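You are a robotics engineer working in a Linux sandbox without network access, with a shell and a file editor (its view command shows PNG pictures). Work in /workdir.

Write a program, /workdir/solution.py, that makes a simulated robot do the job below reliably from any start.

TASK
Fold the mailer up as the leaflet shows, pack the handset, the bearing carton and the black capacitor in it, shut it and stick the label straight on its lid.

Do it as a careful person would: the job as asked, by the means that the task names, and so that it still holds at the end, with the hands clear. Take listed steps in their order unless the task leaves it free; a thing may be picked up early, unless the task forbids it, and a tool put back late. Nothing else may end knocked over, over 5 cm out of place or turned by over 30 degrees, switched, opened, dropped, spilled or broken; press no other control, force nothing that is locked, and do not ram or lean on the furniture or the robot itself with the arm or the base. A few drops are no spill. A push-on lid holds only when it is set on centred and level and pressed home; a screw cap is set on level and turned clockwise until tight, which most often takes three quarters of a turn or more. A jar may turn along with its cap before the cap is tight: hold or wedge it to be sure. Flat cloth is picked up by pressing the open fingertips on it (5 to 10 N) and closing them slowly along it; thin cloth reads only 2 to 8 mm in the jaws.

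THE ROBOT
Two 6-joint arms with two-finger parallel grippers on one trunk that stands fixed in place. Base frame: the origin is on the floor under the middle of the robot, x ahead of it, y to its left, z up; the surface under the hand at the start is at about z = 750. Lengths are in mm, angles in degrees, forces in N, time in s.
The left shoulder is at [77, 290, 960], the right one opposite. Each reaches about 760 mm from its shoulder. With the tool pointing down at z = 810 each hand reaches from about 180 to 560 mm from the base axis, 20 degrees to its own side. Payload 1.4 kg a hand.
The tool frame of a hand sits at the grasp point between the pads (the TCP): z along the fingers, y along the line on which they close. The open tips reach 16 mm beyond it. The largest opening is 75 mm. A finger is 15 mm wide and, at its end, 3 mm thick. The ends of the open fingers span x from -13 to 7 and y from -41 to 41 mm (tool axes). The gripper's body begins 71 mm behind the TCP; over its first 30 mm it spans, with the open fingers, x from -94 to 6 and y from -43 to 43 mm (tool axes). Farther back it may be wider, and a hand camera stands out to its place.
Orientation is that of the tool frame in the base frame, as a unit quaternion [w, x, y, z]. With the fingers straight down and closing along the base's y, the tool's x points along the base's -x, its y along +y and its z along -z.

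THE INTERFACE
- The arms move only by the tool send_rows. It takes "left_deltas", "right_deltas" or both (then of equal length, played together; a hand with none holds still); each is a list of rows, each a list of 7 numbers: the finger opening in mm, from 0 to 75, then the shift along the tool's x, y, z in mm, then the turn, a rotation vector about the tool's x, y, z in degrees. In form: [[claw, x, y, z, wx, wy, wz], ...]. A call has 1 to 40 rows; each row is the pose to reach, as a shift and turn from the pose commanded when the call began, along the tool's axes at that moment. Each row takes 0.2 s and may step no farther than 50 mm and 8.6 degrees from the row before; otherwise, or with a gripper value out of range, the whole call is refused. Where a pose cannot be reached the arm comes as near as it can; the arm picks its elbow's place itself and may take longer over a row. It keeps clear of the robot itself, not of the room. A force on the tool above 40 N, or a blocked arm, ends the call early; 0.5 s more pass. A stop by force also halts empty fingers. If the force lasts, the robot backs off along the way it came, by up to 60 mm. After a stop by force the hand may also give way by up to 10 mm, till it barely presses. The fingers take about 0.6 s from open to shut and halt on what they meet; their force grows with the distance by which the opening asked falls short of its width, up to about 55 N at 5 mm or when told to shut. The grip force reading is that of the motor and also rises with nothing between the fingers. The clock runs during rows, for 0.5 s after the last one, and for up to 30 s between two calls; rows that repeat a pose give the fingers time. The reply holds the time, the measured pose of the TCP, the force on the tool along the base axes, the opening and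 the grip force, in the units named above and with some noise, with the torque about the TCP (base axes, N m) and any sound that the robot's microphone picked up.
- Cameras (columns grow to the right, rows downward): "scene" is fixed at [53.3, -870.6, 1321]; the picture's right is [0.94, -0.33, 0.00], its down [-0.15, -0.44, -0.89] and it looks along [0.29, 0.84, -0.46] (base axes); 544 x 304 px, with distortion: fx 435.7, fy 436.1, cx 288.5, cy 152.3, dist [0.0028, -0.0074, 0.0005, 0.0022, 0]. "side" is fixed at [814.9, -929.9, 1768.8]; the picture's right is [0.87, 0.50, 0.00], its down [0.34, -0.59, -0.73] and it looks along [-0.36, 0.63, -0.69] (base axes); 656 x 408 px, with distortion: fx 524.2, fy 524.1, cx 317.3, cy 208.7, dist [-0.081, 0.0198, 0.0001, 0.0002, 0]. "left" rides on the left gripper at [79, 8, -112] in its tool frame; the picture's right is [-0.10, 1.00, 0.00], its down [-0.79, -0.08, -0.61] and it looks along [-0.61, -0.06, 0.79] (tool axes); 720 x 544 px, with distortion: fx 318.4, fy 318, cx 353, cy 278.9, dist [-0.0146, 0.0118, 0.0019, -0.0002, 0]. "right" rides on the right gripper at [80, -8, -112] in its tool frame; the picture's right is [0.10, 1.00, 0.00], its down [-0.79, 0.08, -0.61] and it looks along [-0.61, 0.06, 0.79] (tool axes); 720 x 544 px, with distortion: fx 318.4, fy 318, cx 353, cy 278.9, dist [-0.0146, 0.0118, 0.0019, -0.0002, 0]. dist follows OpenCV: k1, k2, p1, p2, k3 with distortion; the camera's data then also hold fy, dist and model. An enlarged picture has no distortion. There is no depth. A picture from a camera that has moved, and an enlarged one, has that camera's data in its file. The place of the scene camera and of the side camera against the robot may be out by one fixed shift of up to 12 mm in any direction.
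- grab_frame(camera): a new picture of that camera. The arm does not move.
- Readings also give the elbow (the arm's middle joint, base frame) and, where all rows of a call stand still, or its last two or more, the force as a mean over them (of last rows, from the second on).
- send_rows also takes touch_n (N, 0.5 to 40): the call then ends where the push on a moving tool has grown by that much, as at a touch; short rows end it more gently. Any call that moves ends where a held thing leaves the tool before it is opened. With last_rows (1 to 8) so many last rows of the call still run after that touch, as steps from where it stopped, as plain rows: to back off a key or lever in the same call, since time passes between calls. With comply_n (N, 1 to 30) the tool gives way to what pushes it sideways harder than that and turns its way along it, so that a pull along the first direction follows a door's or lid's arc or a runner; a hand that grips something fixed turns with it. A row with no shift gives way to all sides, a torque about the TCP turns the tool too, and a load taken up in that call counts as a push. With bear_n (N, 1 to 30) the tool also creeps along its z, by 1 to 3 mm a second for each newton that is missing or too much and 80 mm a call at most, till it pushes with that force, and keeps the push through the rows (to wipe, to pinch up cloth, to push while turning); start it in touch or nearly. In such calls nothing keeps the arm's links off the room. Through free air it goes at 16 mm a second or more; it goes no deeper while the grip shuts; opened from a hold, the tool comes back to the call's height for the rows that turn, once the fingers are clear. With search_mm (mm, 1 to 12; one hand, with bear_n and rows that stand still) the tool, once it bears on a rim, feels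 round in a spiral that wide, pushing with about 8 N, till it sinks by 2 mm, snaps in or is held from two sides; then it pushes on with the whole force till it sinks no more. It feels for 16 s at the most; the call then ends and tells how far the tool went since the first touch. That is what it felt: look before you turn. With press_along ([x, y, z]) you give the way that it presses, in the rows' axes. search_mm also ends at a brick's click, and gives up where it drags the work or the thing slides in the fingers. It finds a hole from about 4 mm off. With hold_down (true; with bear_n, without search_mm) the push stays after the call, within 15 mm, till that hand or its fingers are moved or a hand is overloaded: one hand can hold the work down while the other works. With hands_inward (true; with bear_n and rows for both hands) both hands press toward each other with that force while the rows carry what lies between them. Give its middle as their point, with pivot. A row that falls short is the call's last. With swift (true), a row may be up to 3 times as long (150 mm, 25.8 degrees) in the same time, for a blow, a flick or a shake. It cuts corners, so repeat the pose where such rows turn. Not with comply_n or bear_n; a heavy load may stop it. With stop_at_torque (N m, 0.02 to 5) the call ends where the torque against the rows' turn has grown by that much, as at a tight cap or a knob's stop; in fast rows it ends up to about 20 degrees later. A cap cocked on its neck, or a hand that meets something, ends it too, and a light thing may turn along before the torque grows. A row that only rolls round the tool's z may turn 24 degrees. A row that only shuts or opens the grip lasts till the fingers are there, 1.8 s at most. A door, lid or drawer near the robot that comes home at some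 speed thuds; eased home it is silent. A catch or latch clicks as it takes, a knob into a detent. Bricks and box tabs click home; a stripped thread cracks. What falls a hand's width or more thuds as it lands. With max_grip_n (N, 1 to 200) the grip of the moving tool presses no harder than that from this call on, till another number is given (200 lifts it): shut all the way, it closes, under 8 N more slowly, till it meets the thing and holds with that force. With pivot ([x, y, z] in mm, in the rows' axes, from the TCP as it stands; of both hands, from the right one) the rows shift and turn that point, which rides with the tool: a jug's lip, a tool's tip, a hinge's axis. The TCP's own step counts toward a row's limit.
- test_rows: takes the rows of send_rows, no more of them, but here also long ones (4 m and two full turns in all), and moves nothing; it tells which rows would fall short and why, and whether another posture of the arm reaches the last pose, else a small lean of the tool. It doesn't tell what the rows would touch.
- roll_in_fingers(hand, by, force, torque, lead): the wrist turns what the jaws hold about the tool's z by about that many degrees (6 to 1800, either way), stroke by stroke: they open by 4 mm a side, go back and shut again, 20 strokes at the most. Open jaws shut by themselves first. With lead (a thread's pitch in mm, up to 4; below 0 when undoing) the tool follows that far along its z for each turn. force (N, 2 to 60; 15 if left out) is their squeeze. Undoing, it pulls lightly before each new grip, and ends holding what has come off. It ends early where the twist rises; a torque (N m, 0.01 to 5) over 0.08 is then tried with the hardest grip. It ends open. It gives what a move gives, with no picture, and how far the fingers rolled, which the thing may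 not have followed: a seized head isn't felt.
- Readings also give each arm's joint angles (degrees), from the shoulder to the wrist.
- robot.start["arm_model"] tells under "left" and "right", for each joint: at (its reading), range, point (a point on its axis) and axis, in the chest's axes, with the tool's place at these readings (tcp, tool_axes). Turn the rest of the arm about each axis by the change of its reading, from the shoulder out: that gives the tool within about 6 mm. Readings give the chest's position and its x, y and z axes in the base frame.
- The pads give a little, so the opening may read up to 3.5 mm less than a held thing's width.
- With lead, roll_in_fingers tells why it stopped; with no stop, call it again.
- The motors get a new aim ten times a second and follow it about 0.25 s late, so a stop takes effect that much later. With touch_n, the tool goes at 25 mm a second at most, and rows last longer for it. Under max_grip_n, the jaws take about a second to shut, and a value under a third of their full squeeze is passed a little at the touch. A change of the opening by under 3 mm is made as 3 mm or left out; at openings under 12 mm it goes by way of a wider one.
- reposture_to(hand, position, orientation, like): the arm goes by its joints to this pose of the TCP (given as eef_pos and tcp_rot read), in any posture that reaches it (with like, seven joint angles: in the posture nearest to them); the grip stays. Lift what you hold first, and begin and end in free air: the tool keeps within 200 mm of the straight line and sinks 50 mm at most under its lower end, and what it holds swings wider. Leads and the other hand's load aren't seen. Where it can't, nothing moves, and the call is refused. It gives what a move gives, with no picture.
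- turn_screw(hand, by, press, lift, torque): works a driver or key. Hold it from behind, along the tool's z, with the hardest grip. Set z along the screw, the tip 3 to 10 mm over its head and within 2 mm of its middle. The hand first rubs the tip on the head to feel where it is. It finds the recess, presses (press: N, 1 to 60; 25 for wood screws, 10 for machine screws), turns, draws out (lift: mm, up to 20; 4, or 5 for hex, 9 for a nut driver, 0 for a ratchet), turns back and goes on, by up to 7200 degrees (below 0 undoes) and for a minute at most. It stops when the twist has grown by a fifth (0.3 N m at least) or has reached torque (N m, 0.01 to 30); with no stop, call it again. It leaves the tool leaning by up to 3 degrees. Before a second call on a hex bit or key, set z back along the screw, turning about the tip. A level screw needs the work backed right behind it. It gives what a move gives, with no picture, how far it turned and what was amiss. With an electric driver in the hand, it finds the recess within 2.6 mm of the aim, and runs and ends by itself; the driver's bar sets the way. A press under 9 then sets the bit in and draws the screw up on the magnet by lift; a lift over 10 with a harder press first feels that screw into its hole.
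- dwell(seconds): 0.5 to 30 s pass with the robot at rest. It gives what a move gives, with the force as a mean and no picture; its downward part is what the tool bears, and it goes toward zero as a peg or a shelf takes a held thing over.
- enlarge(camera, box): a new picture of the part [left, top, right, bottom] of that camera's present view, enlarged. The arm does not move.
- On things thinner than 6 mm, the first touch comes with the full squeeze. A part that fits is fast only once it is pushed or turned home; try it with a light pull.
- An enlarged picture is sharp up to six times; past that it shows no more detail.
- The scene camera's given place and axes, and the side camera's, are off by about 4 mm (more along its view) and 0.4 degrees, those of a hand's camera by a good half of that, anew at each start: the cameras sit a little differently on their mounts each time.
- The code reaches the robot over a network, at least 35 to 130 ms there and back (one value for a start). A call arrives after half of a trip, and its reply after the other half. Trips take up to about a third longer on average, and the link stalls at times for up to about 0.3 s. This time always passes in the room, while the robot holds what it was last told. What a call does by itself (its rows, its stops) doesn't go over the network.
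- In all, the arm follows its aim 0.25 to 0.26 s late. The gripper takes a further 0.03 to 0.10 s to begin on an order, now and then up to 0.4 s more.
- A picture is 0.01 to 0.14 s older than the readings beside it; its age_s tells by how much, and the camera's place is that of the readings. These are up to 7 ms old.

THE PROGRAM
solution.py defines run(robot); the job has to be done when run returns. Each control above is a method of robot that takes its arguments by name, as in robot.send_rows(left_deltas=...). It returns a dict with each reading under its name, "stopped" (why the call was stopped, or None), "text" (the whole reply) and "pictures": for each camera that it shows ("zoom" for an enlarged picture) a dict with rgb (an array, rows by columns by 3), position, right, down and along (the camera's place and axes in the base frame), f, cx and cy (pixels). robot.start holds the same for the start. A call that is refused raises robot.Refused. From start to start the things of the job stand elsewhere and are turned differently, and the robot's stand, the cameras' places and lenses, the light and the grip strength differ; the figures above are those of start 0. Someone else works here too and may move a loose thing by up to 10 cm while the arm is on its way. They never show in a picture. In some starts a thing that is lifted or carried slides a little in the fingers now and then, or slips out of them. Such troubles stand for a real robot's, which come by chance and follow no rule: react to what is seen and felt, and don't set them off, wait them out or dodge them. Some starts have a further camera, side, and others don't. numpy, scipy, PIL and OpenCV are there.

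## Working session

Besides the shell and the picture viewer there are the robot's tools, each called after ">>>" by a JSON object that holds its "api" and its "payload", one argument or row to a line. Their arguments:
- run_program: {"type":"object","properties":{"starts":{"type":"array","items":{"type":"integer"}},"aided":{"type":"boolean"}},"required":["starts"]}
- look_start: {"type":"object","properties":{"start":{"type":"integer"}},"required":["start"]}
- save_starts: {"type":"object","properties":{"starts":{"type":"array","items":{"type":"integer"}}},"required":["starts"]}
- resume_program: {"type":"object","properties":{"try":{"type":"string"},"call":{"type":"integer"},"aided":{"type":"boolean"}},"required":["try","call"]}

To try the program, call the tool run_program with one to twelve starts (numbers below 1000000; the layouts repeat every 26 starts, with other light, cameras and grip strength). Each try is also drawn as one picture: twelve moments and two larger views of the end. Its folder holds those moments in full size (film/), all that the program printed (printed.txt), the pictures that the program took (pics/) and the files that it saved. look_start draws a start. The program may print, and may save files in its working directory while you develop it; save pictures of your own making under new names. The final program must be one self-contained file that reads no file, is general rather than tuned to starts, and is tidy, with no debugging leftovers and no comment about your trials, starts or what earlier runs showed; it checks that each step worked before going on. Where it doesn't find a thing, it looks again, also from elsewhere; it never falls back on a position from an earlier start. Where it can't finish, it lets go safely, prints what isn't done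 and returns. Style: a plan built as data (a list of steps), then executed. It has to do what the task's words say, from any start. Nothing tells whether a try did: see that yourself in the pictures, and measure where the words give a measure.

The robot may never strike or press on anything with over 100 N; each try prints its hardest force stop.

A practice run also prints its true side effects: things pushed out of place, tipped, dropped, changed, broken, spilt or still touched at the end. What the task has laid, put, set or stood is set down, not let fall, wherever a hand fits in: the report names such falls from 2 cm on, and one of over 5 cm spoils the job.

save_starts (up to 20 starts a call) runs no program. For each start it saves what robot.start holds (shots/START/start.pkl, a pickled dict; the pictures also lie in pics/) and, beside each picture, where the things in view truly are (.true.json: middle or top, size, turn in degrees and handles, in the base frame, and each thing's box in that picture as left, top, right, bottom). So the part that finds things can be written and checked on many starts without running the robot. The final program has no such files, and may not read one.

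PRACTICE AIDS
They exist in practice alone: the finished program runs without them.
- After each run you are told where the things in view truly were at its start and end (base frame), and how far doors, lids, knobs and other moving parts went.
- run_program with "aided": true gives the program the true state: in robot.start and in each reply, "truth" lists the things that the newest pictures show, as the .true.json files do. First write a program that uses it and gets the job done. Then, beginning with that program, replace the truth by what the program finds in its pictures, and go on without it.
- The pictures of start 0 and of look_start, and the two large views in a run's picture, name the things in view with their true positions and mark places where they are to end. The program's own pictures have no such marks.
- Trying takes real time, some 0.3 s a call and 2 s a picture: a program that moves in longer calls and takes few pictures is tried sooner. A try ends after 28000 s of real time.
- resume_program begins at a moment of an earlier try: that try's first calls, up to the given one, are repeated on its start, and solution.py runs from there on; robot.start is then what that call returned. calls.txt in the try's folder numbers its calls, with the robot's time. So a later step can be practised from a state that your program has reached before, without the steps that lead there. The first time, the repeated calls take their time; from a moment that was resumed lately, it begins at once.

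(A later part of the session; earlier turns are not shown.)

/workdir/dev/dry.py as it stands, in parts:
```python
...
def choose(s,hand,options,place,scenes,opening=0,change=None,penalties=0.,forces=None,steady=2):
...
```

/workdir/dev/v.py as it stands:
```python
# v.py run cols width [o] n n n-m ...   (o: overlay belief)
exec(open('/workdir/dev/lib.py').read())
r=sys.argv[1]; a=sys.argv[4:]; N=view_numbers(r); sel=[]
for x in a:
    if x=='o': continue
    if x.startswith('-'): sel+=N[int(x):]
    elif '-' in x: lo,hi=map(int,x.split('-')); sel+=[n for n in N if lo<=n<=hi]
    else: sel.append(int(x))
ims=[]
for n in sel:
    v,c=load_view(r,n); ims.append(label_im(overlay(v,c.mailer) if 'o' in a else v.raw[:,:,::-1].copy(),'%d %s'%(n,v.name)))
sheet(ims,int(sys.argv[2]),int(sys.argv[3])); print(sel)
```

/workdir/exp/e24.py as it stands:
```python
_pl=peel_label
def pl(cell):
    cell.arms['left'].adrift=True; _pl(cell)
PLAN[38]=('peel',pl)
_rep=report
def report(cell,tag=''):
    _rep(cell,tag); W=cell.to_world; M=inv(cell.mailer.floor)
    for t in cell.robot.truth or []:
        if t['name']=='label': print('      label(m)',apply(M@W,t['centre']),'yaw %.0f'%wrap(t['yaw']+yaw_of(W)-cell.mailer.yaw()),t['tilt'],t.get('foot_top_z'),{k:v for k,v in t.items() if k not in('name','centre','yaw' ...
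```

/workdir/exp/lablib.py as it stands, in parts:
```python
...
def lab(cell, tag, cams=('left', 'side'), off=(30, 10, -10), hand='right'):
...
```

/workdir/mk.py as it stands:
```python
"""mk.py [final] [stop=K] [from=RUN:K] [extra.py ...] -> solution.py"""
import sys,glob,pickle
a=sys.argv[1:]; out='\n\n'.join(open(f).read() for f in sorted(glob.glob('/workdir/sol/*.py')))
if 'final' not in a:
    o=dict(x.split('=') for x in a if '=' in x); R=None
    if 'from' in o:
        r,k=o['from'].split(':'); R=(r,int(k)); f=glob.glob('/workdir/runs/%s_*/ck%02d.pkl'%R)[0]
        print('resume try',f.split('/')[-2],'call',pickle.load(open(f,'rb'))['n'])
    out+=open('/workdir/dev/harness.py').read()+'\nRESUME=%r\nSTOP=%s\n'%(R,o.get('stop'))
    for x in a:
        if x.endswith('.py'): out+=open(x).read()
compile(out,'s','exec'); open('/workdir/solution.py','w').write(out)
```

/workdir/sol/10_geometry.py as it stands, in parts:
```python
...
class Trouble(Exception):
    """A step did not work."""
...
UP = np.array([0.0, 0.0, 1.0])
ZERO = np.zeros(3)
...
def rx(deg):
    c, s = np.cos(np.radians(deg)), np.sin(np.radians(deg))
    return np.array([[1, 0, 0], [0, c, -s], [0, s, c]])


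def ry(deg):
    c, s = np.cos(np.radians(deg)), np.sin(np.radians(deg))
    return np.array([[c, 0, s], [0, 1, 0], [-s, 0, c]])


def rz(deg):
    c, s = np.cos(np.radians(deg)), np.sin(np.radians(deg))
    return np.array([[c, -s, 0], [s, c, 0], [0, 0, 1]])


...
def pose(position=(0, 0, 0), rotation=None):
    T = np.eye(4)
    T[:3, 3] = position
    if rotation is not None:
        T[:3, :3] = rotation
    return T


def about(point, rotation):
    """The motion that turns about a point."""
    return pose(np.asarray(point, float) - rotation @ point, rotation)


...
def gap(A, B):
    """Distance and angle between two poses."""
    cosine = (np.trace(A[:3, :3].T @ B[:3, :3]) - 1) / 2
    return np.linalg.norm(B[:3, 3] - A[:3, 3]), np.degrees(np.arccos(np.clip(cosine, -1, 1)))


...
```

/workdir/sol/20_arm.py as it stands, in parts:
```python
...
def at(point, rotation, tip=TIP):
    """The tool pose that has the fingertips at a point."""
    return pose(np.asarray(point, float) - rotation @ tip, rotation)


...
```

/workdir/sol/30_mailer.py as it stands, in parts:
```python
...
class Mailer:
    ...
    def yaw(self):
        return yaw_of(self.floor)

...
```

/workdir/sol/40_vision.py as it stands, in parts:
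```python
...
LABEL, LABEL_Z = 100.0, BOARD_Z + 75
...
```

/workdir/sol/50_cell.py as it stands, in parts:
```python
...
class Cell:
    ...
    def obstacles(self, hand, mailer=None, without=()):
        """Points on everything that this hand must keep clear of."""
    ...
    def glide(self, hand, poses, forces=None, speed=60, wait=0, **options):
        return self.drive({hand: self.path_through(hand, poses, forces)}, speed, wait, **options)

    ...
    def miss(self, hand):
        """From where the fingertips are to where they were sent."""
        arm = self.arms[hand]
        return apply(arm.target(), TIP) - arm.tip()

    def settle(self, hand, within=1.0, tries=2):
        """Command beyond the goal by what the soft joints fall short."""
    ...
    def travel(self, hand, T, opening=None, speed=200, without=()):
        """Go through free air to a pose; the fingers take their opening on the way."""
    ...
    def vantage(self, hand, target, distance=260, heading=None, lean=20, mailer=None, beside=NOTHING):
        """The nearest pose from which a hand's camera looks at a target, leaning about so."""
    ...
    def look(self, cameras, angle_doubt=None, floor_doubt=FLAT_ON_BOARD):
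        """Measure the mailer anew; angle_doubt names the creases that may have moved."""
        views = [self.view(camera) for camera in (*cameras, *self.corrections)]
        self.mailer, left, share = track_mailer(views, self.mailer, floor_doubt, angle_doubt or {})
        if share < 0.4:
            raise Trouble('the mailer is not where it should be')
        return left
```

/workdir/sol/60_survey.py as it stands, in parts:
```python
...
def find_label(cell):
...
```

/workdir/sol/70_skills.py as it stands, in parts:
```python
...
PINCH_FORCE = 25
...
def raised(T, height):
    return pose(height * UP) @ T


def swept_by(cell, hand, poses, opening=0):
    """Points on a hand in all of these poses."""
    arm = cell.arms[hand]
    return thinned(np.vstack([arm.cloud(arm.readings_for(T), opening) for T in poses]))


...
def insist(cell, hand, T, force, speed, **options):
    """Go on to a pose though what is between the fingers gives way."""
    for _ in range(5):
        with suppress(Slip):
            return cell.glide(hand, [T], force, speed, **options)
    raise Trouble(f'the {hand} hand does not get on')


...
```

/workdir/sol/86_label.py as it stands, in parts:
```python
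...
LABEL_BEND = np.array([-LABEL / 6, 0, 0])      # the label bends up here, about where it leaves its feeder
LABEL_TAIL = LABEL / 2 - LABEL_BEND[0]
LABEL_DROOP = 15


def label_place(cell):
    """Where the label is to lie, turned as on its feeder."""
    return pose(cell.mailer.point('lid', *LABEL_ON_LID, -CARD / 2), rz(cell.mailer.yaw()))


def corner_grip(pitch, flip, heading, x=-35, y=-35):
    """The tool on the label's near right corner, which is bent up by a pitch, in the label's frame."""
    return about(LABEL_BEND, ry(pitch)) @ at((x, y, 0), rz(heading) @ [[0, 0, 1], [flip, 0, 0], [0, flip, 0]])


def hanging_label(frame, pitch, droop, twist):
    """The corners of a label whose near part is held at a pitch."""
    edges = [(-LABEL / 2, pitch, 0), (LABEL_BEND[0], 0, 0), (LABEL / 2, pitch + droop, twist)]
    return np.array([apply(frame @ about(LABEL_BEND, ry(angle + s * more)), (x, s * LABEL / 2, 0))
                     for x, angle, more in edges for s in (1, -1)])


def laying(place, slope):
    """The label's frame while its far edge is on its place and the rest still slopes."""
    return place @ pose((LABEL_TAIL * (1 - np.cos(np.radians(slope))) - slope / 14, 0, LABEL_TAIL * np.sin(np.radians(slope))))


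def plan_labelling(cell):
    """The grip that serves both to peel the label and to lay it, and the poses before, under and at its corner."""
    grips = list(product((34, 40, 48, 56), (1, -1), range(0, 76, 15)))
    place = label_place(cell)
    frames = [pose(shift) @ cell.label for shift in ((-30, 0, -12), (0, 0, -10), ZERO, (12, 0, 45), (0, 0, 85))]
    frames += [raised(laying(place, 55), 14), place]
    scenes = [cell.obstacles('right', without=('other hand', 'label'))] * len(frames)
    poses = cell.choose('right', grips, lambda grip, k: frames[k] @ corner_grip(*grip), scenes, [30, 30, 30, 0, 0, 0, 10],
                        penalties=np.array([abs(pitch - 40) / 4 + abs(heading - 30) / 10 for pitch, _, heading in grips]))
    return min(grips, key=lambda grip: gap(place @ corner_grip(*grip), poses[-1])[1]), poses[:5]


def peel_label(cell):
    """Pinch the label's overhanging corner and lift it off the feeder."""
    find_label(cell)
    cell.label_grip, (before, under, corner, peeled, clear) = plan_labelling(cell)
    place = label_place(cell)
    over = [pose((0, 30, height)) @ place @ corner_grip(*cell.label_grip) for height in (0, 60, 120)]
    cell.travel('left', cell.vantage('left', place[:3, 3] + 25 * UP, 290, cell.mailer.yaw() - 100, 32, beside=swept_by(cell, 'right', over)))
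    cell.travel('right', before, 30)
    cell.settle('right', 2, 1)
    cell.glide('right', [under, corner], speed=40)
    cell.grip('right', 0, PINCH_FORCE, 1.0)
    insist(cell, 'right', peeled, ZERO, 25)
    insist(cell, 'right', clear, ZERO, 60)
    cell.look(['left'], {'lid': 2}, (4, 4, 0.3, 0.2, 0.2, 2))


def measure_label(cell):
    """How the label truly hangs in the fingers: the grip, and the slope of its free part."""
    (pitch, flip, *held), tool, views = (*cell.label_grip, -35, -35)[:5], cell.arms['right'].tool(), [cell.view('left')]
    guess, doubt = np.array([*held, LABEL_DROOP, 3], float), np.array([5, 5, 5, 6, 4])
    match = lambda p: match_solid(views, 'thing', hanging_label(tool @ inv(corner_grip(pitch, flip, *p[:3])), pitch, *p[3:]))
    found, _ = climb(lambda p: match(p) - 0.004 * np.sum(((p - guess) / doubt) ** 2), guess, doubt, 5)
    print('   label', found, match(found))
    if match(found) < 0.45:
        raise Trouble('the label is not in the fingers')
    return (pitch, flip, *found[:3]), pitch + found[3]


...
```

View /workdir/dev/m.png

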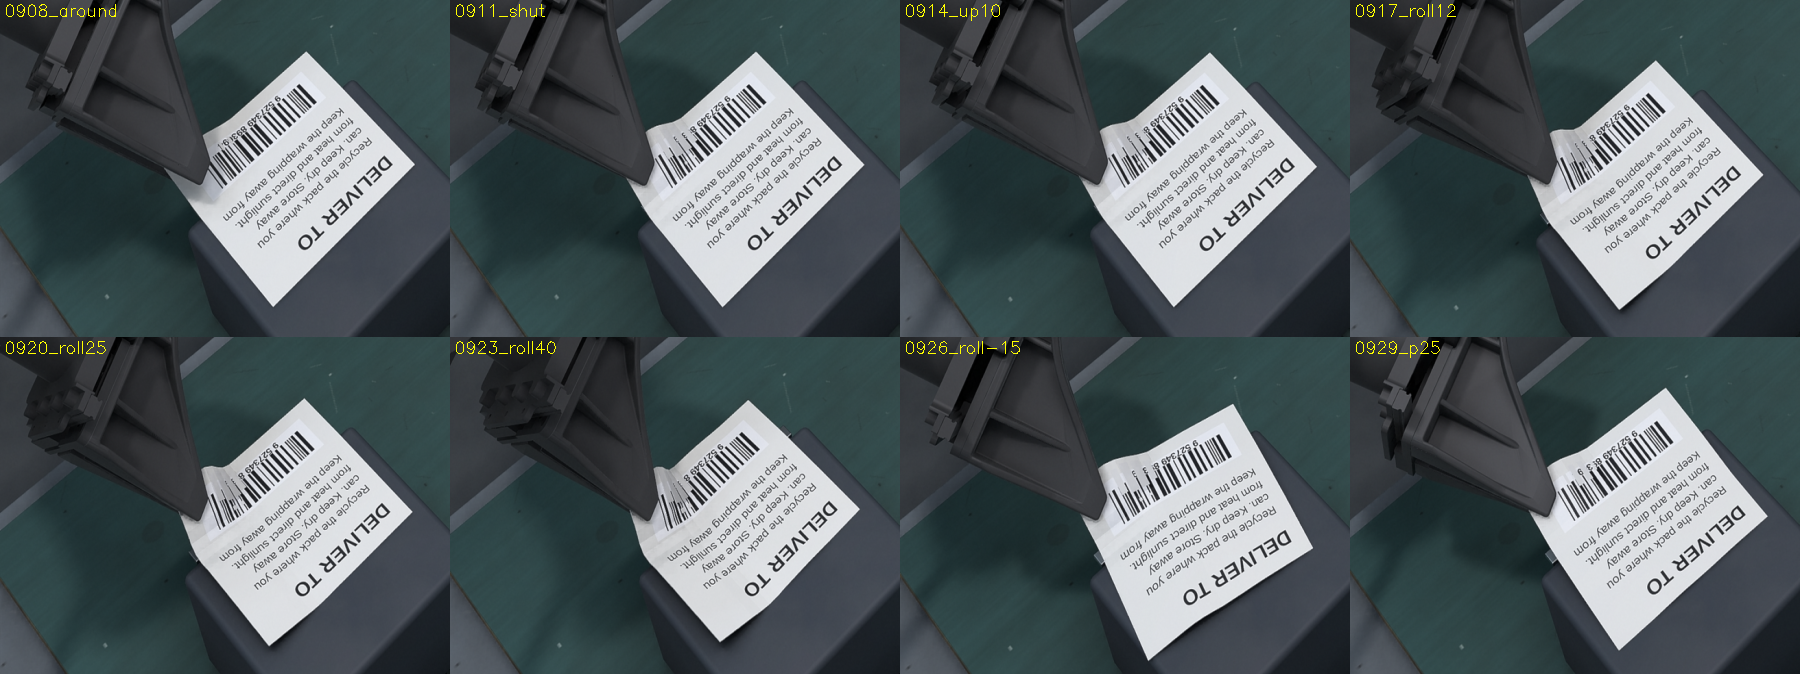

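```bash
cd /workdir && python3 - <<'E'
s=open('sol/86_label.py').read()
a=s.index('def corner_grip'); b=s.index('def hanging_label')
s=s[:a]+'''def corner_grip(pitch, flip, heading, x=-33, y=-35):
    """The tool on the label's near right corner, which is bent up by a pitch, in the label's frame."""
    return about(LABEL_BEND, ry(pitch)) @ at((x, y, 0), rz(heading) @ [[0, 0, 1], [flip, 0, 0], [0, flip, 0]])


def peeling(label, curl, lift):
    """The frame of the pinched corner, curled up toward the label's middle and lifted."""
    return label @ pose((lift / 4, lift / 8, lift)) @ about((0, -LABEL / 6, 0), rx(-curl))


'''+s[b:]
a=s.index('def plan_labelling'); b=s.index('def measure_label')
s=s[:a]+'''def plan_labelling(cell):
    """The grip that serves both to peel the label and to lay it."""
    grips = list(product((34, 40, 48, 56), (1, -1), range(0, 76, 15)))
    place = label_place(cell)
    frames = [pose(shift) @ cell.label for shift in ((-30, 0, -12), (0, 0, -10), ZERO)]
    frames += [peeling(cell.label, *stage) for stage in ((30, 8), *PEEL[1::2])] + [raised(laying(place, 55), 14), place]
    scenes = [cell.obstacles('right', without=('other hand', 'label'))] * len(frames)
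    poses = cell.choose('right', grips, lambda grip, k: frames[k] @ corner_grip(*grip), scenes, [30] * 3 + [0] * (len(frames) - 4) + [10],
                        penalties=np.array([abs(pitch - 40) / 4 + abs(heading - 30) / 10 for pitch, _, heading in grips]))
    return min(grips, key=lambda grip: gap(place @ corner_grip(*grip), poses[-1])[1])


def peel_label(cell):
    """Pinch the label's overhanging corner and peel it off the feeder; where it holds, the corner is curled more."""
    find_label(cell)
    cell.label_grip = plan_labelling(cell)
    place, grip = label_place(cell), corner_grip(*cell.label_grip)
    over = [pose((0, 30, height)) @ place @ grip for height in (0, 60, 120)]
    cell.travel('left', cell.vantage('left', place[:3, 3] + 25 * UP, 290, cell.mailer.yaw() - 100, 32, beside=swept_by(cell, 'right', over)))
    cell.travel('right', pose((-30, 0, -12)) @ cell.label @ grip, 30)
    cell.settle('right', 2, 1)
    cell.glide('right', [raised(cell.label @ grip, -10), cell.label @ grip], speed=40)
    cell.grip('right', 0, PINCH_FORCE, 1.0)
    for curl, lift in PEEL:
        for more in (0, 15, -25, 15):
            insist(cell, 'right', peeling(cell.label, curl + more, lift) @ grip, ZERO, 30 + lift / 3)
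            lab(cell, '%d_%d' % (curl + more, lift), ('side',) * (lift in (8, 24, 85)), off=(25, 20, -10))
            if cell.miss('right')[2] < 11:
                break
        else:
            raise Trouble('the label does not come off')
    cell.look(['left'], {'lid': 2}, (4, 4, 0.3, 0.2, 0.2, 2))


'''+s[b:]
s=s.replace("LABEL_DROOP = 15\n","LABEL_DROOP = 15\nPEEL = ((15, 8), (20, 16), (20, 24), (15, 34), (5, 48), (0, 85))      # curl and lift\n")
s=s.replace("(*cell.label_grip, -35, -35)[:5]","(*cell.label_grip, -33, -35)[:5]")
open('sol/86_label.py','w').write(s)
E
cat >> exp/e24.py <<'E'
_pp=plan_labelling
def plan_labelling(cell):
    g=_pp(cell); print('   grip',g); return g
E
python3 mk.py from=049:38 exp/lablib.py exp/e24.py; cat dev/dry2.py; cat dev/dry.py
```

```text
resume try 049_start4 call 895
# dry2.py run ck last [extra.py]: kinematic dry run from a checkpoint
import sys
args=sys.argv[1:]; __name__='x'
exec(open('/workdir/dev/dry.py').read())
for f in args[3:]: exec(open(f).read())
VERBOSE=True
c=load_cell(args[0],int(args[1])); c.robot=Fake(start(4)); c.robot.T={h:a.command for h,a in c.arms.items()}; c.robot.w={h:a.width for h,a in c.arms.items()}
for k,(what,action,*a) in list(enumerate(PLAN))[int(args[1]):int(args[2])+1]:
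    t=time.time(); print('  ',k,what)
    try: action(c,*a)
    except Trouble as e:
        print('FAILED',k,what,e,[f.name for f in traceback.extract_tb(e.__traceback__)][1:]); break
    print('      cpu %.0f t %.0f'%(time.time()-t,c.robot.clock))
# dry.py first_step last_step layouts...   kinematic dry run without physics or pictures
exec(open('/workdir/dev/lib.py').read())
class Fake:
    n=0; clock=0; truth=None
    def __init__(s,st): s.start=st; s.T={h:rpose(st,h) for h in HANDS}; s.w={h:75 for h in HANDS}
    def reply(s):
        r={'stopped':None,'text':'','heard':'click'}
        for h in HANDS:
            q=Rotation.from_matrix(s.T[h][:3,:3]).as_quat(); r[h+'_eef_pos']=s.T[h][:3,3]; r[h+'_tcp_rot']=q[[3,0,1,2]]; r[h+'_gripper_width']=s.w[h]; r[h+'_ft_force']=[0,0,0]
        return r
    def test_rows(s,**k): return {'text':'every row'}
    def dwell(s,seconds): s.clock+=seconds; return s.reply()
    def send_rows(s,**k):
        s.n+=1
        for h in HANDS:
            if h+'_deltas' in k:
                rows=k[h+'_deltas']; P=[np.eye(4)]+[pose(d[1:4],turn(d[4:7])) for d in rows]
                g=np.array([gap(a,b) for a,b in zip(P,P[1:])]); assert (g.max(0)<(50,8.6)).all(),g
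                s.T[h]=s.T[h]@P[-1]; s.w[h]=rows[-1][0]; n=len(rows)
        s.clock+=.2*n+.7
        return s.reply()
def fake_cell(s):
    T=things(s); c=Cell(Fake(start(s))); M=T['mailer']; c.mailer=Mailer(lying(*M['centre'][:2],M['yaw']+90)); L=T['label']['centre']
    c.label=pose(L); c.edge=L[0]-178.; c.unseen=np.zeros((0,3))
    c.items={n:pose((*T[n]['centre'][:2],BOARD_Z),rz(T[n]['yaw']+(90 if n=='handset' else 0))) for n in ITEMS}
    for h in ('right','left'): park(c,h)
    return c
Cell.look=lambda s,cams,ad=None,floor_doubt=None,**k:{n:0 for n in ad or {}}
snap=tipinfo=lambda *a,**k:0
Cell.view=lambda s,c:None
match_solid=lambda *a:1
spot_item=spot_label=lambda *a,**k:True
_grip=Cell.grip
def grip(s,hand,opening,force=200,wait=0.6):
    w=_grip(s,hand,opening,force,wait)
    if force==ITEM_GRIP: return ITEMS[min(s.items,key=lambda n:np.linalg.norm(s.items[n][:3,3]-s.arms[hand].tip()))][0][1]-1
    return max(w,1.5)
Cell.grip=grip
Cell.miss=lambda s,h:np.zeros(3)
def describe(T,M=None):
    z=T[:3,2]; lean=np.degrees(np.arccos(-z[2])); hd=np.degrees(np.arctan2(z[1],z[0])) if lean>1 else 0
    return 'h%.0f l%.0f s%.0f'%(hd,lean,yaw_of(pose(rotation=aim(hd,lean,0).T@T[:3,:3]))*-1)
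_choose=Cell.choose; SHOTS=[]
def choose(s,hand,options,place,scenes,opening=0,change=None,penalties=0.,forces=None,steady=2):
    k=dict(change=change,penalties=penalties,forces=forces,steady=steady)
    a=s.arms[hand]; O=np.broadcast_to(opening,len(scenes))
    try: P=_choose(s,hand,options,place,scenes,opening,**k)
    except Trouble:
        if VERBOSE:
            pen=np.broadcast_to(k.get('penalties',0.),(len(scenes),len(options)))
            for j,c in enumerate(scenes):
                Ts=[T for i,o in enumerate(options) if np.isfinite(pen[j,i]) for T in [place(o,j)] if T is not None]
                R=[(s.room(hand,q,c,O[j],True),joint_margin(q),T) for T in Ts for q in [a.readings_for(T)] if joint_margin(q)>3]; R.sort(key=lambda r:-r[0])
                print('      scene',j,'allowed',len(Ts),'reach',len(R),'room',sum(r[0]>3 for r in R),['%s r%.0f m%.0f'%(describe(r[2]),r[0],r[1]) for r in R[:4]])
        raise
    if VERBOSE:
        print('    ',hand[0],' | '.join('%s r%.0f m%.0f'%(describe(T),s.room(hand,a.readings_for(T),c,o,True),joint_margin(a.readings_for(T))) for T,c,o in zip(P,scenes,O)))
    SHOTS.append([(hand,T,c,o) for T,c,o in zip(P,scenes,O)])
    return P
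Cell.choose=choose
def draw(c,hand,T,cloud,opening,eye=(-500,-600,600),centre=None,W=500,f=1100):
    a=c.arms[hand]; centre=c.mailer.floor[:3,3]+(0,0,70) if centre is None else centre; z=-unit(eye); x=unit(np.cross(z,UP)); C=pose(centre+eye,np.array([x,np.cross(z,x),z]).T)
    v=View.__new__(View); v.camera=C; v.focal=np.array([f,f]); v.centre=np.array([W/2,W*.4]); v.lens=np.zeros(5); im=np.full((int(W*.8),W,3),255,np.uint8)
    for P,col in ((SHELF,(200,200,200)),(cloud,(40,110,190)),(spaced((c.edge,-500,762),(c.edge,500,762),4),(0,160,0))):
        for u in v.project(P): cv2.circle(im,(int(u[0]),int(u[1])),1,col,-1)
    for part in a.shape(opening).parts: cv2.polylines(im,[cv2.convexHull(v.project(apply(T,part)).astype(np.int32))],True,(0,0,0),1)
    cv2.polylines(im,[v.project(np.array([F[:3,3] for F in a.frames(a.readings_for(T))[:5]])).astype(np.int32)],False,(200,0,0),2)
    return im
VERBOSE=False
def dry(s,k0,k1,prepare=None):
    t=time.time(); os.makedirs('/workdir/dev/st',exist_ok=True)
    if k0>3:
        f='/workdir/dev/st/%d_%d.pkl'%(s,k0)
        if not os.path.exists(f): print(s,'no state'); return
        c=Cell.__new__(Cell); st,clock=pickle.load(open(f,'rb')); restore(c,st); c.robot=Fake(start(s)); c.robot.clock=clock
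        c.robot.T={h:a.command for h,a in c.arms.items()}; c.robot.w={h:a.width for h,a in c.arms.items()}
    else: c=fake_cell(s)
    if prepare: prepare(c)
    for k,(what,action,*args) in list(enumerate(PLAN))[k0:k1+1]:
        if VERBOSE: print('  ',k,what)
        try: action(c,*args)
        except Trouble as e:
            print(s,'FAILED',k,what,e,[f.name for f in traceback.extract_tb(e.__traceback__)][1:],c.mailer.floor[:2,3],round(c.mailer.yaw()),flush=True)
            for f in glob.glob('/workdir/dev/st/%d_*.pkl'%s):
                if int(f[:-4].split('_')[-1])>k: os.remove(f)
            return c
        pickle.dump((state_of(c),c.robot.clock),open('/workdir/dev/st/%d_%d.pkl'%(s,k+1),'wb'))
    print(s,'ok t%.0f cpu %.0f'%(c.robot.clock,time.time()-t),c.mailer.floor[:3,3],round(c.mailer.yaw()),flush=True); return c
if __name__=='__main__':
    L=[int(a) for a in sys.argv[3:]] or range(26); VERBOSE=len(L)<4
    for s in L: dry(s,int(sys.argv[1]),int(sys.argv[2]))
```

>>> {"api": "resume_program", "payload": {
  "try": "049_start4",
  "call": 895,
  "aided": true
}}

```text
start 4: the program ran to its end; ended at 968 s after 115 calls; force stops 0; side effects: post label is still touched; picture: runs/065_start4/film.png
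truly, at the start (base frame, mm): mailer middle [437.0, 10.0, 763.0], turned -90.0 degrees; handset middle [420.0, 396.0, 770.0], turned -44.0 degrees; mailer inside top [441.0, 10.0, 764.0], turned -90.0 degrees; bearing carton middle [320.0, 214.0, 770.0], turned 106.0 degrees; black capacitor middle [486.0, 304.0, 771.0], turned -36.0 degrees; label middle [477.0, -310.0, 837.0], turned -90.0 degrees; mailer right front ear middle [352.0, -98.0, 763.0], turned to -0.0 degrees (shut 90.0, open 0.0); mailer front wall middle [350.0, 10.0, 763.0], turned to 0.0 degrees (shut 90.0, open 0.0); mailer left front ear middle [352.0, 118.0, 763.0], turned to -0.0 degrees (shut 90.0, open 0.0); mailer left inner wall middle [437.0, 193.0, 763.0], turned to -0.0 degrees (shut 90.0, open 0.0); mailer left wall top middle [437.0, 160.0, 763.0], turned to -0.0 degrees (shut 90.0, open 0.0); mailer left outer wall middle [437.0, 127.0, 763.0], turned to 0.0 degrees (shut 90.0, open 0.0); mailer right outer wall middle [437.0, -107.0, 763.0], turned to 0.0 degrees (shut 90.0, open 0.0); mailer right wall top middle [437.0, -140.0, 763.0], turned to -0.0 degrees (shut 90.0, open 0.0); mailer right inner wall middle [437.0, -173.0, 763.0], turned to -0.0 degrees (shut 90.0, open 0.0); mailer left back ear middle [522.0, 118.0, 763.0], turned to 0.0 degrees (shut 90.0, open 0.0)
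truly, at the end (base frame, mm): mailer middle [388.0, -63.0, 777.0], turned -53.0 degrees; handset middle [379.0, -73.0, 784.0], turned -53.0 degrees; mailer inside top [391.0, -61.0, 779.0], turned -53.0 degrees; black capacitor middle [346.0, -56.0, 780.0], turned 36.0 degrees; label middle [401.0, -56.0, 885.0], turned 21.0 degrees; mailer lid middle [378.0, -70.0, 876.0], turned to 46.9 degrees (shut 90.0, open 0.0); mailer right lid wing middle [414.0, -139.0, 856.0], turned to 91.7 degrees (shut 90.0, open 0.0); mailer right wall top middle [425.0, -140.0, 837.0], turned to 87.7 degrees (shut 90.0, open 0.0); mailer tuck flap middle [332.0, -104.0, 874.0], turned to 100.7 degrees (shut 90.0, open 0.0); mailer back wall middle [424.0, -36.0, 822.0], turned to 91.1 degrees (shut 90.0, open 0.0); mailer right inner wall middle [429.0, -133.0, 808.0], turned to 91.6 degrees (shut 90.0, open 0.0); mailer right outer wall middle [432.0, -137.0, 808.0], turned to 89.6 degrees (shut 90.0, open 0.0); mailer right front ear middle [407.0, -153.0, 798.0], turned to 89.5 degrees (shut 90.0, open 0.0); mailer left lid wing middle [323.0, -16.0, 856.0], turned to 93.6 degrees (shut 90.0, open 0.0); mailer front wall middle [337.0, -100.0, 792.0], turned to 89.3 degrees (shut 90.0, open 0.0); mailer left wall top middle [325.0, -6.0, 837.0], turned to 82.1 degrees (shut 90.0, open 0.0)
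truly, parts that move: mailer right front ear turns from 90 (shut) to 0 (open) degrees: -0 at the start, -0 to 89.5 on the way, 89.5 at the end; mailer front wall turns from 90 (shut) to 0 (open) degrees: 0 at the start, 0 to 89.4 on the way, 89.3 at the end; mailer left front ear turns from 90 (shut) to 0 (open) degrees: -0 at the start, -0 to -0 on the way, -0 at the end; mailer left inner wall turns from 90 (shut) to 0 (open) degrees: -0 at the start, -0 to 97.3 on the way, 97.2 at the end; mailer left wall top turns from 90 (shut) to 0 (open) degrees: -0 at the start, -0 to 82.1 on the way, 82.1 at the end; mailer left outer wall turns from 90 (shut) to 0 (open) degrees: 0 at the start, 0 to 89.6 on the way, 89.6 at the end; mailer right outer wall turns from 90 (shut) to 0 (open) degrees: 0 at the start, 0 to 89.6 on the way, 89.6 at the end; mailer right wall top turns from 90 (shut) to 0 (open) degrees: -0 at the start, -0 to 87.7 on the way, 87.7 at the end
1.3 -0.1  1.3] [-1.9  2.4  0.9] 0.0
  5_48     label [ 477.7 -305.1  873. ] y-89 t41 [837.0, 908.0]| feeder [ 503.7 -312.1  799. ] y-90 t0 [762.0, 837.0]| tip [ 453.8 -341.1  895.5] miss [ 0.4 -0.1  1.5] [-2.4  1.9  0.3] 0.0
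  0_85     label [ 479.7 -300.1  904. ] y-85 t56 [861.0, 948.0]| feeder [ 503.7 -312.1  799. ] y-90 t0 [762.0, 837.0]| tip [ 463.5 -338.1  930.9] miss [0.1 0.5 1.5] [ 2.  -0.5 -2. ] 0.0
   [933 t897 real 63 cpu 1] M [403.6  72.  762.6] yaw 13.0 front 89/89 back 91/91 lid 90/91 tuck 90/99 LW 94/94 RW 92/92
      label(m) [ -10.5 -379.1  142.8] yaw -98 54 [862.0, 947.0] {}
== 39 lay the label (call 933)
   label [ 30.  -30.5 -37.5  16.5   4. ] 0.8130092
   label [ 30.3 -35.2 -38.8  21.    4. ] 0.6461456
   [960 t917 laid] M [403.6  72.  762.6] yaw 13.0 front 89/89 back 91/91 lid 90/91 tuck 90/99 LW 94/94 RW 92/92
      label(m) [ -4.2 -21.4  76.5] yaw -91 7 [825.0, 852.0] {}
   [965 t921 released] M [403.6  72.  762.6] yaw 13.0 front 89/89 back 91/91 lid 90/91 tuck 90/99 LW 94/94 RW 92/92
      label(m) [-52.  -37.   87.3] yaw -79 28 [823.0, 877.0] {}
   [965 t921 real 80 cpu 0] M [403.6  72.  762.6] yaw 13.0 front 89/89 back 91/91 lid 90/91 tuck 90/99 LW 94/94 RW 92/92
      label(m) [-52.  -37.   87.3] yaw -79 28 [823.0, 877.0] {}
== 40 press the label (call 965)
   [971 ] r tip(m) [ 34.5 -52.6  68.7] miss [-2.   0.2 -2.7] F [1.6 0.3 8.2] w 0.0
   [975 ] r tip(m) [ 31.8 -21.3  67.2] miss [ 0.3  2.4 -1.3] F [-0.1 -0.1  7.5] w 0.0
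   [979 ] r tip(m) [33.6  9.9 67. ] miss [-1.8  3.8 -1.3] F [-4.2 -3.7  4.9] w 0.0
   [983 ] r tip(m) [  0.5 -46.2  66.4] miss [ 0.5 -5.9 -0.7] F [1.7 1.5 8.3] w 0.0
   [987 ] r tip(m) [ -1.8 -21.3  65.3] miss [0.9 2.6 0.3] F [-2.  -1.3  7. ] w 0.0
   [991 ] r tip(m) [-2.5 10.7 65. ] miss [1.3 3.7 0.6] F [-0.5 -1.4  8.3] w 0.0
   [995 ] r tip(m) [-32.4 -48.7  64.3] miss [-0.2 -3.4  1.2] F [1.6 0.7 6.7] w 0.0
   [999 ] r tip(m) [-34.3 -22.4  64.1] miss [0.1 3.5 1.4] F [0.8 0.8 9.8] w 0.0
   [1003 ] r tip(m) [-33.2  11.1  63.7] miss [-0.8  2.8  1.6] F [-0.1 -1.1  7.7] w 0.0
   [1010 t967 pressed] M [403.6  72.  762.6] yaw 13.0 (true [381.8 -65.  777. ] 37 tilt 15) front 89/89 back 91/91 lid 90/47 tuck 90/101 LW 94/94 RW 92/92
      label(m) [ -38.6 -124.2  122.7] yaw 8 74 [844.0, 925.0] {}
   [1010 t967 real 281 cpu 1] M [403.6  72.  762.6] yaw 13.0 (true [381.8 -65.  777. ] 37 tilt 15) front 89/89 back 91/91 lid 90/47 tuck 90/101 LW 94/94 RW 92/92
      label(m) [ -38.6 -124.2  122.7] yaw 8 74 [844.0, 925.0] {}
```

```bash
cd /workdir && head -9 runs/065_start4/printed.txt | cut -c1-230; ls runs/065_start4/v*.pkl | tr '\n' ' ' | sed 's/runs.065_start4.//g'; python3 dev/v.py 065 3 600 934-1010
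```

```text
== 38 peel (call 895)
   grip (40, 1, 30)
  15_8     label [ 470.7 -312.1  853. ] y-90 t5 [836.0, 870.0]| feeder [ 503.7 -312.1  799. ] y-90 t0 [762.0, 837.0]| tip [ 444.2 -347.   854.8] miss [0.1 3.1 5. ] [ 3.7 -1.6 -1.1] 0.0
  20_16    label [ 472.7 -309.1  860. ] y-92 t14 [837.0, 883.0]| feeder [ 503.7 -312.1  799. ] y-90 t0 [762.0, 837.0]| tip [ 445.2 -341.9  867.8] miss [1.1 0.4 1.3] [-2.1 -0.4 -1.4] 0.0
  20_24    label [ 475.7 -310.1  864. ] y-92 t21 [837.0, 891.0]| feeder [ 503.7 -312.1  799. ] y-90 t0 [762.0, 837.0]| tip [ 447.1 -341.2  876.7] miss [1.2 0.7 0.4] [ 0.3 -0.1 -1.5] 0.0
  15_34    label [ 477.7 -307.1  868. ] y-92 t28 [837.0, 899.0]| feeder [ 503.7 -312.1  799. ] y-90 t0 [762.0, 837.0]| tip [ 449.5 -340.6  884.6] miss [ 1.3 -0.1  1.3] [-1.9  2.4  0.9] 0.0
  5_48     label [ 477.7 -305.1  873. ] y-89 t41 [837.0, 908.0]| feeder [ 503.7 -312.1  799. ] y-90 t0 [762.0, 837.0]| tip [ 453.8 -341.1  895.5] miss [ 0.4 -0.1  1.5] [-2.4  1.9  0.3] 0.0
  0_85     label [ 479.7 -300.1  904. ] y-85 t56 [861.0, 948.0]| feeder [ 503.7 -312.1  799. ] y-90 t0 [762.0, 837.0]| tip [ 463.5 -338.1  930.9] miss [0.1 0.5 1.5] [ 2.  -0.5 -2. ] 0.0
   [933 t897 real 63 cpu 1] M [403.6  72.  762.6] yaw 13.0 front 89/89 back 91/91 lid 90/91 tuck 90/99 LW 94/94 RW 92/92
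v0898.pkl v0901.pkl v0931.pkl v0932.pkl v0933.pkl v0940.pkl v0947.pkl v0960.pkl v0965.pkl v1008.pkl v1009.pkl v1010.pkl [940, 947, 960, 965, 1008, 1009, 1010]
```

View /workdir/dev/m.png

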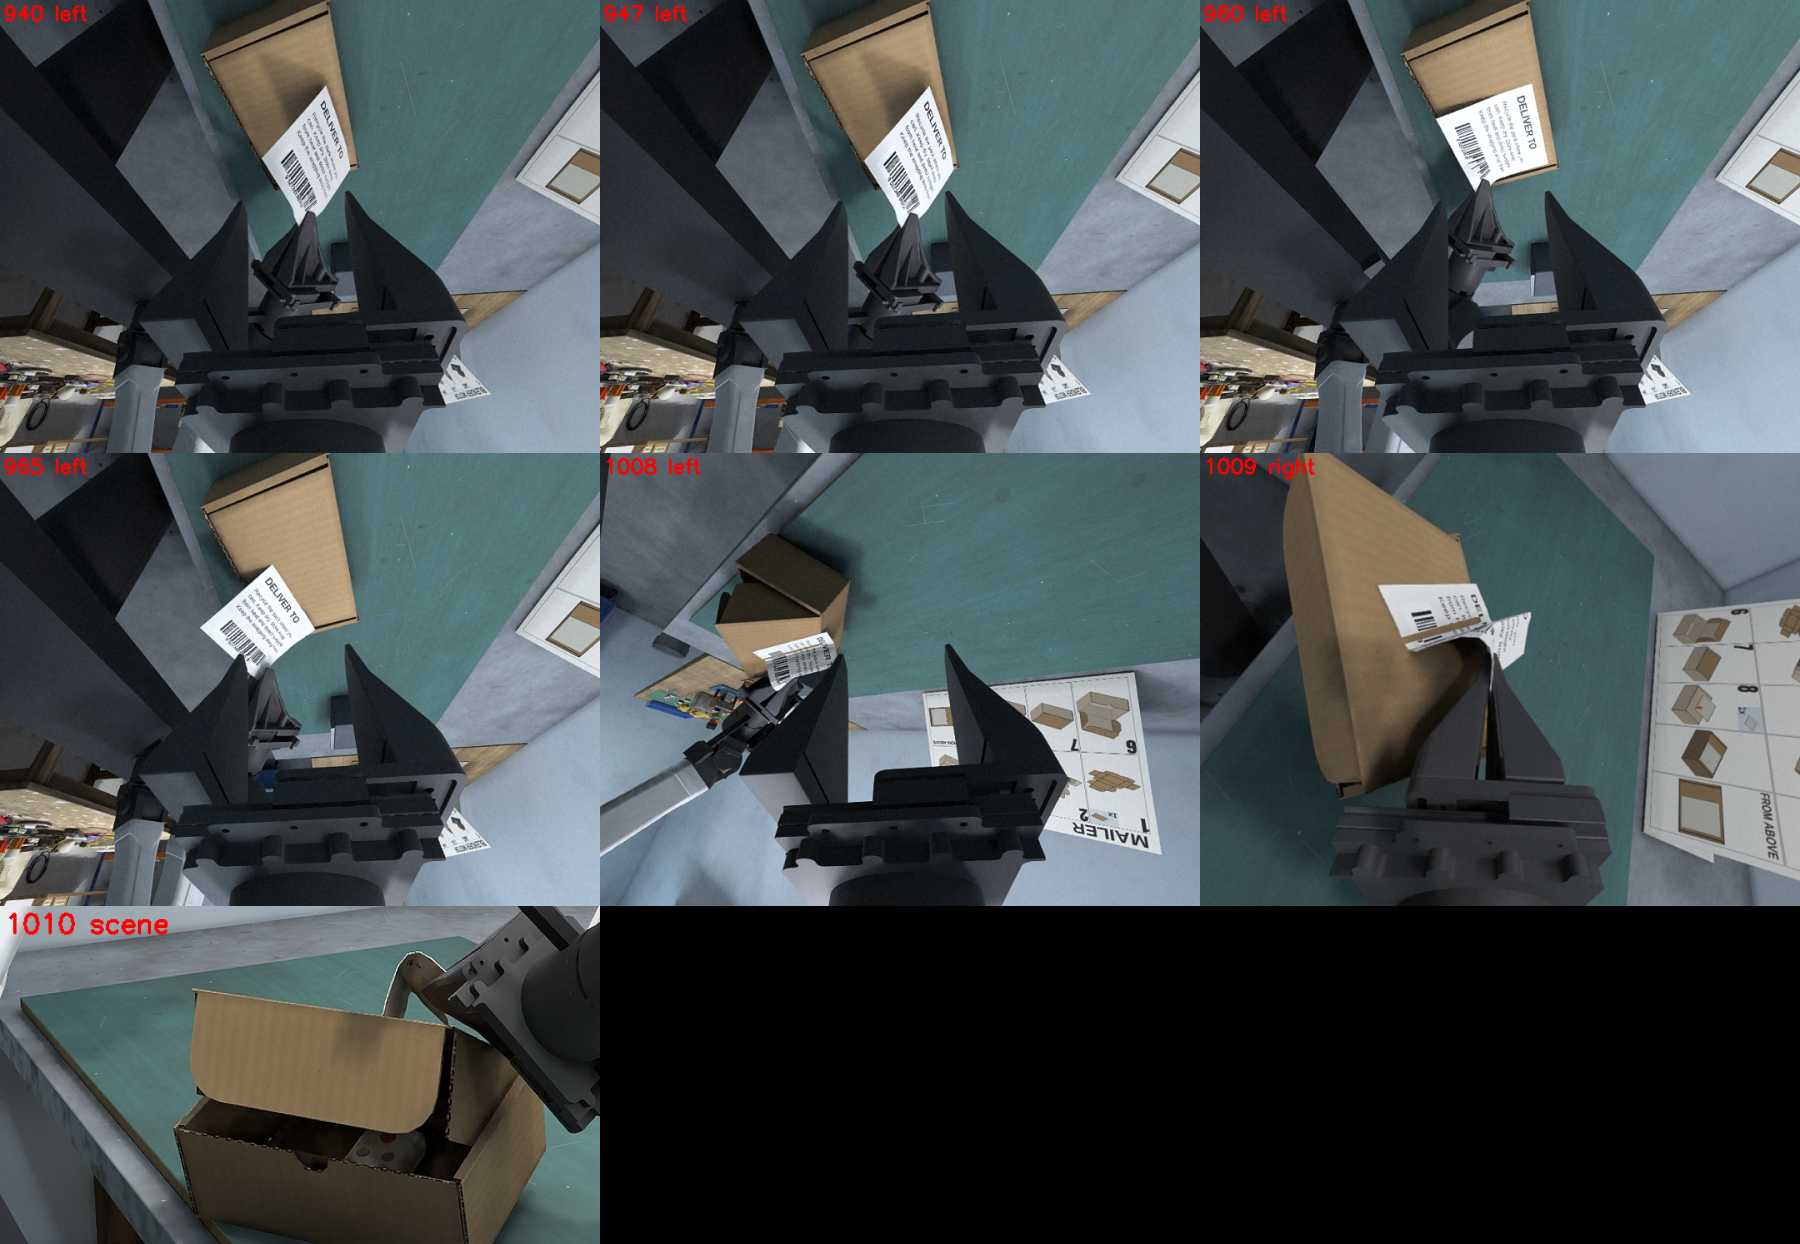

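```bash
cd /workdir && sed -n '1,75p' sol/40_vision.py; sed -n '/^ITEMS/,$p' sol/40_vision.py; sed -n '/^def climb/,$p' sol/10_geometry.py; cat dev/lib.py
```

```text
# ---------------------------------------------------------------------------- pictures

BOARD_TINT = np.array([-0.29, 0.07])    # log(red / green), log(green / blue)
MAP_X, MAP_Y = (60, 900), (-620, 620)


def camera_pose(picture):
    axes = np.array([picture['right'], picture['down'], picture['along']]).T
    return pose(picture['position'], Rotation.from_matrix(axes).as_matrix())


class View:
    """A picture, its camera, and which pixels show card, board, white, blue and black."""

    def __init__(self, picture, camera=None, doubt=(1.0, 0.2)):
        self.camera = camera_pose(picture) if camera is None else camera
        self.doubt = doubt
        self.focal = np.array([picture['f'], picture.get('fy', picture['f'])])
        self.centre = np.array([picture['cx'], picture['cy']])
        self.lens = picture.get('dist', np.zeros(5))
        self.rgb = cv2.GaussianBlur(picture['rgb'].astype(np.float32), (0, 0), 0.7)
        self.size = np.array(self.rgb.shape[1::-1])
        self.clear = np.ones(self.rgb.shape[:2], np.uint8)
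        logs = np.log(self.rgb + 4)
        tint = logs[..., :2] - logs[..., 1:]
        bright = self.rgb[..., 1]
        green = (tint[..., 0] < -0.18) & (abs(tint[..., 1] - BOARD_TINT[1]) < 0.17) & (bright > 50)
        level = 108.0
        if green.mean() > 0.02:
            tint -= np.median(tint[green], axis=0) - BOARD_TINT
            level = np.median(bright[green])
        a, b = tint[..., 0], tint[..., 1]
        self.card = (a + b > 0.22) & (a > 0) & (bright > 0.4 * level)
        self.board = (a < -0.15) & (abs(b - BOARD_TINT[1]) < 0.2) & (bright > 0.35 * level)
        self.white = (abs(a) < 0.13) & (abs(a + b) < 0.2) & (bright > 1.35 * level)
        self.blue = b < -0.2
        self.thing = ~self.board & ~self.card
        self.dark = (bright < 0.8 * level) & self.thing & ~self.blue

    def project(self, points):
        """Pixels of points in the base frame; far off the picture for what is out of sight."""
        local = apply(inv(self.camera), points)
        x, y = (local[..., :2] / np.maximum(local[..., 2:], 5)).clip(-2, 2).T
        k1, k2, p1, p2 = self.lens[:4]
        r2 = x * x + y * y
        radial = 1 + k1 * r2 + k2 * r2 * r2
        bent = np.array([x * radial + 2 * p1 * x * y + p2 * (r2 + 2 * x * x),
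                         y * radial + p1 * (r2 + 2 * y * y) + 2 * p2 * x * y]).T
        return bent * self.focal + self.centre

    def sample(self, image, pixels):
        return map_coordinates(image, [pixels[..., 1], pixels[..., 0]], order=1, output=np.float32)

    def sees(self, points):
        return self.sample(self.clear, self.project(points)) > 0.99

    def hide(self, solids):
        """Leave out what these convex solids cover."""
        for solid in solids:
            if apply(inv(self.camera), solid)[:, 2].min() > 12:
                hull = cv2.convexHull(self.project(solid).round().astype(np.int32))
                cv2.fillConvexPoly(self.clear, hull, 0)
                cv2.polylines(self.clear, [hull], True, 0, 5)

    def plan(self, image, z, step):
        """An image laid onto a level plane; rows run along x and columns along y."""
        xs, ys = np.arange(*MAP_X, step), np.arange(*MAP_Y, step)
        grid = np.stack([*np.meshgrid(xs, ys, indexing='ij'), np.full((len(xs), len(ys)), z)], -1)
        pixels = self.project(grid.reshape(-1, 3)).reshape(len(xs), len(ys), 2).astype(np.float32)
        return cv2.remap(image.astype(np.float32) * self.clear, pixels, None, cv2.INTER_LINEAR)


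def find_blank(views, yaws, step=5):
    """The rough place of the flat blank, from matching its shape to what looks like card."""
    evidence = sum(v.plan(v.card * 1.0 - v.board, BOARD_Z, step) for v in views).clip(-1, 1)
ITEMS = {'handset': ((88, 36, 17), 'white'), 'bearing carton': ((44, 44, 17), 'blue'),
         'black capacitor': ((55, 30, 18), 'dark')}
LABEL, LABEL_Z = 100.0, BOARD_Z + 75
FEEDER = ((-27, 93), (-59, 59), (-75, -0.5))    # as seen from the label's middle
BOARD_DEPTH = 440


def solid_of(size, T):
    """The corners of a block that stands on this pose."""
    return apply(T, corners((-size[0] / 2, size[0] / 2), (-size[1] / 2, size[1] / 2), (0, size[2])))


def match_solid(views, colour, solid):
    """How well the outline of a convex solid parts its colour from the rest, from 0 to 1."""
    scores = []
    for view in views:
        hull = cv2.convexHull(view.project(solid).astype(np.float32))[:, 0]
        sides = np.roll(hull, -1, 0) - hull
        lengths = np.linalg.norm(sides, axis=1) + 1e-6
        outward = sides[:, ::-1] * (1, -1) / lengths[:, None]
        spots = hull[:, None, None] + np.linspace(0.1, 0.9, 9)[:, None, None] * sides[:, None, None]
        across = np.array([0.7, 1.5, 3, 5])[:, None] * outward[:, None, None]
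        image = getattr(view, colour)
        clear = view.sample(view.clear, spots + across) * view.sample(view.clear, spots - across)
        contrast = (view.sample(image, spots - across) - view.sample(image, spots + across)) * clear
        scores.append([(contrast.mean((1, 2)) @ lengths) / lengths.sum(), (clear.mean((1, 2)) @ lengths) / lengths.sum()])
    contrast, seen = np.sum(scores, axis=0)
    return contrast / max(seen, 0.8)


def find_block(views, colour, size, z, allowed, step=2):
    """The pose of a block of one colour that stands at height z, and how well it matches."""
    outline = 'thing' if size[2] else colour
    seen = np.maximum(sum(v.plan(v.clear, z + 0.7 * size[2], step) for v in views), 1)
    shape, tone = (sum(v.plan(getattr(v, kind), z + 0.7 * size[2], step) for v in views) / seen for kind in (outline, colour))
    mask = cv2.morphologyEx((shape > 0.6).astype(np.uint8), cv2.MORPH_OPEN, np.ones((2, 2)))
    best = (None, 0.0)
    for image in (mask, cv2.morphologyEx((tone > 0.4).astype(np.uint8), cv2.MORPH_CLOSE, np.ones((5, 5)))):
        for contour in cv2.findContours(image, cv2.RETR_EXTERNAL, cv2.CHAIN_APPROX_SIMPLE)[0]:
            (column, row), _, _ = cv2.minAreaRect(contour)
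            x, y = MAP_X[0] + row * step, MAP_Y[0] + column * step
            if not (0.4 < cv2.contourArea(contour) * step ** 2 / (size[0] * size[1]) < 2.5 and allowed(x, y)):
                continue
            if tone[cv2.drawContours(np.zeros_like(image), [contour], 0, 1, -1) > 0].mean() > 0.3:
                place = lambda p: pose((p[0], p[1], z), rz(p[2]))
                score = lambda p: match_solid(views, outline, solid_of(size, place(p)))
                found, value = climb(score, max(((x, y, yaw) for yaw in range(-90, 90, 10)), key=score), (4, 4, 6), 5)
                if value > best[1]:
                    best = (place(found), value)
    return best


def find_board_edge(views, y):
    """The x of the board's near edge around y."""
    found = []
    for view in views:
        board, clear = view.plan(view.board, BOARD_Z, 1.5), view.plan(view.clear & ~view.card, BOARD_Z, 1.5)
        columns = slice(int((y - 300 - MAP_Y[0]) / 1.5), int((y + 300 - MAP_Y[0]) / 1.5))
        board, clear = board[:, columns], clear[:, columns]
        rise = cv2.filter2D(board, -1, np.r_[-np.ones(6), 0, np.ones(6)][:, None]) / 6
        rise *= cv2.erode(clear, np.ones((13, 1))) > 0.99
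        rise *= np.cumsum(board, axis=0) < 8
        found += [row for row, value in zip(rise.argmax(0), rise.max(0)) if value > 0.8]
    return MAP_X[0] + 1.5 * (np.median(found) + 0.5) if len(found) > 40 else None
def climb(score, start, steps, halvings):
    """Pattern search for the highest score."""
    best, steps = np.array(start, float), np.array(steps, float)
    top = score(best)
    for _ in range(halvings):
        for _ in range(8):
            before = top
            for step in np.vstack([np.diag(steps), -np.diag(steps)]):
                value = score(best + step)
                if value > top:
                    best, top = best + step, value
            if top == before:
                break
        steps = steps / 2
    return best, top
import glob,pickle,json,sys,time
for f in sorted(glob.glob('/workdir/sol/*.py')): exec(compile(open(f).read(),f,'exec'))
np.set_printoptions(precision=2,suppress=True,linewidth=200)
def things(s):
    T={}
    for f in glob.glob(f'/workdir/shots/{s}/pics/*.true.json'):
        for t in json.load(open(f))['things']: T[t['name']]=t
    return T
def start(s): return pickle.load(open(f'/workdir/shots/{s}/start.pkl','rb'))
def rpose(r,h):
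    w,x,y,z=r[h+'_tcp_rot']; return pose(r[h+'_eef_pos'],Rotation.from_quat([x,y,z,w]).as_matrix())
def overlay(v,m,path=None):
    im=(v.rgb[:,:,::-1]*(0.6+0.4*v.clear[...,None])).clip(0,255).astype(np.uint8).copy()
    pts,px,n,pan,bk=expected_edges(v,m)
    for u,b in zip(px,bk): cv2.circle(im,(int(round(u[0]*4)),int(round(u[1]*4))),4,(255,0,0) if b else (0,0,255),-1,8,2)
    if path: cv2.imwrite(path,im)
    return im
exec(open('/workdir/dev/harness.py').read().split('def run(robot)')[0].replace('Cell.view=spy_view',''))
np.set_printoptions(precision=1,suppress=True,linewidth=200)
def rundir(r): return glob.glob('/workdir/runs/%s*'%r)[0]
def load_cell(r,k):
    c=Cell.__new__(Cell); restore(c,pickle.load(open(rundir(r)+'/ck%02d.pkl'%k,'rb'))['state']); return c
def load_view(r,n):
    d=pickle.load(open(rundir(r)+'/v%04d.pkl'%n,'rb')); v=View(d['pic'],d['camera'],(1,.2) if d['name'] in HANDS else (1,.08))
    v.clear=np.unpackbits(d['clear'])[:v.clear.size].reshape(v.clear.shape); c=Cell.__new__(Cell); restore(c,d['state']); v.name=d['name']; v.raw=d['pic']['rgb']
    class R: truth=d['truth']
    c.robot=R; return v,c
def view_numbers(r): return sorted(int(f[-8:-4]) for f in glob.glob(rundir(r)+'/v*.pkl'))
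def sheet(ims,cols,W,path='/workdir/dev/m.png'):
    ims=[cv2.resize(i,(W,int(i.shape[0]*W/i.shape[1])),interpolation=cv2.INTER_AREA) for i in ims]; rows=[]
    for i in range(0,len(ims),cols):
        r=ims[i:i+cols]; H=max(a.shape[0] for a in r)
        rows.append(np.hstack([np.pad(a,((0,H-a.shape[0]),(0,0),(0,0))) for a in r]+[np.zeros((H,W,3),np.uint8)]*(cols-len(r))))
    cv2.imwrite(path,np.vstack(rows))
def label_im(im,t):
    im=np.ascontiguousarray(im); cv2.putText(im,t,(4,24),0,.8,(0,0,255),2); return im
```

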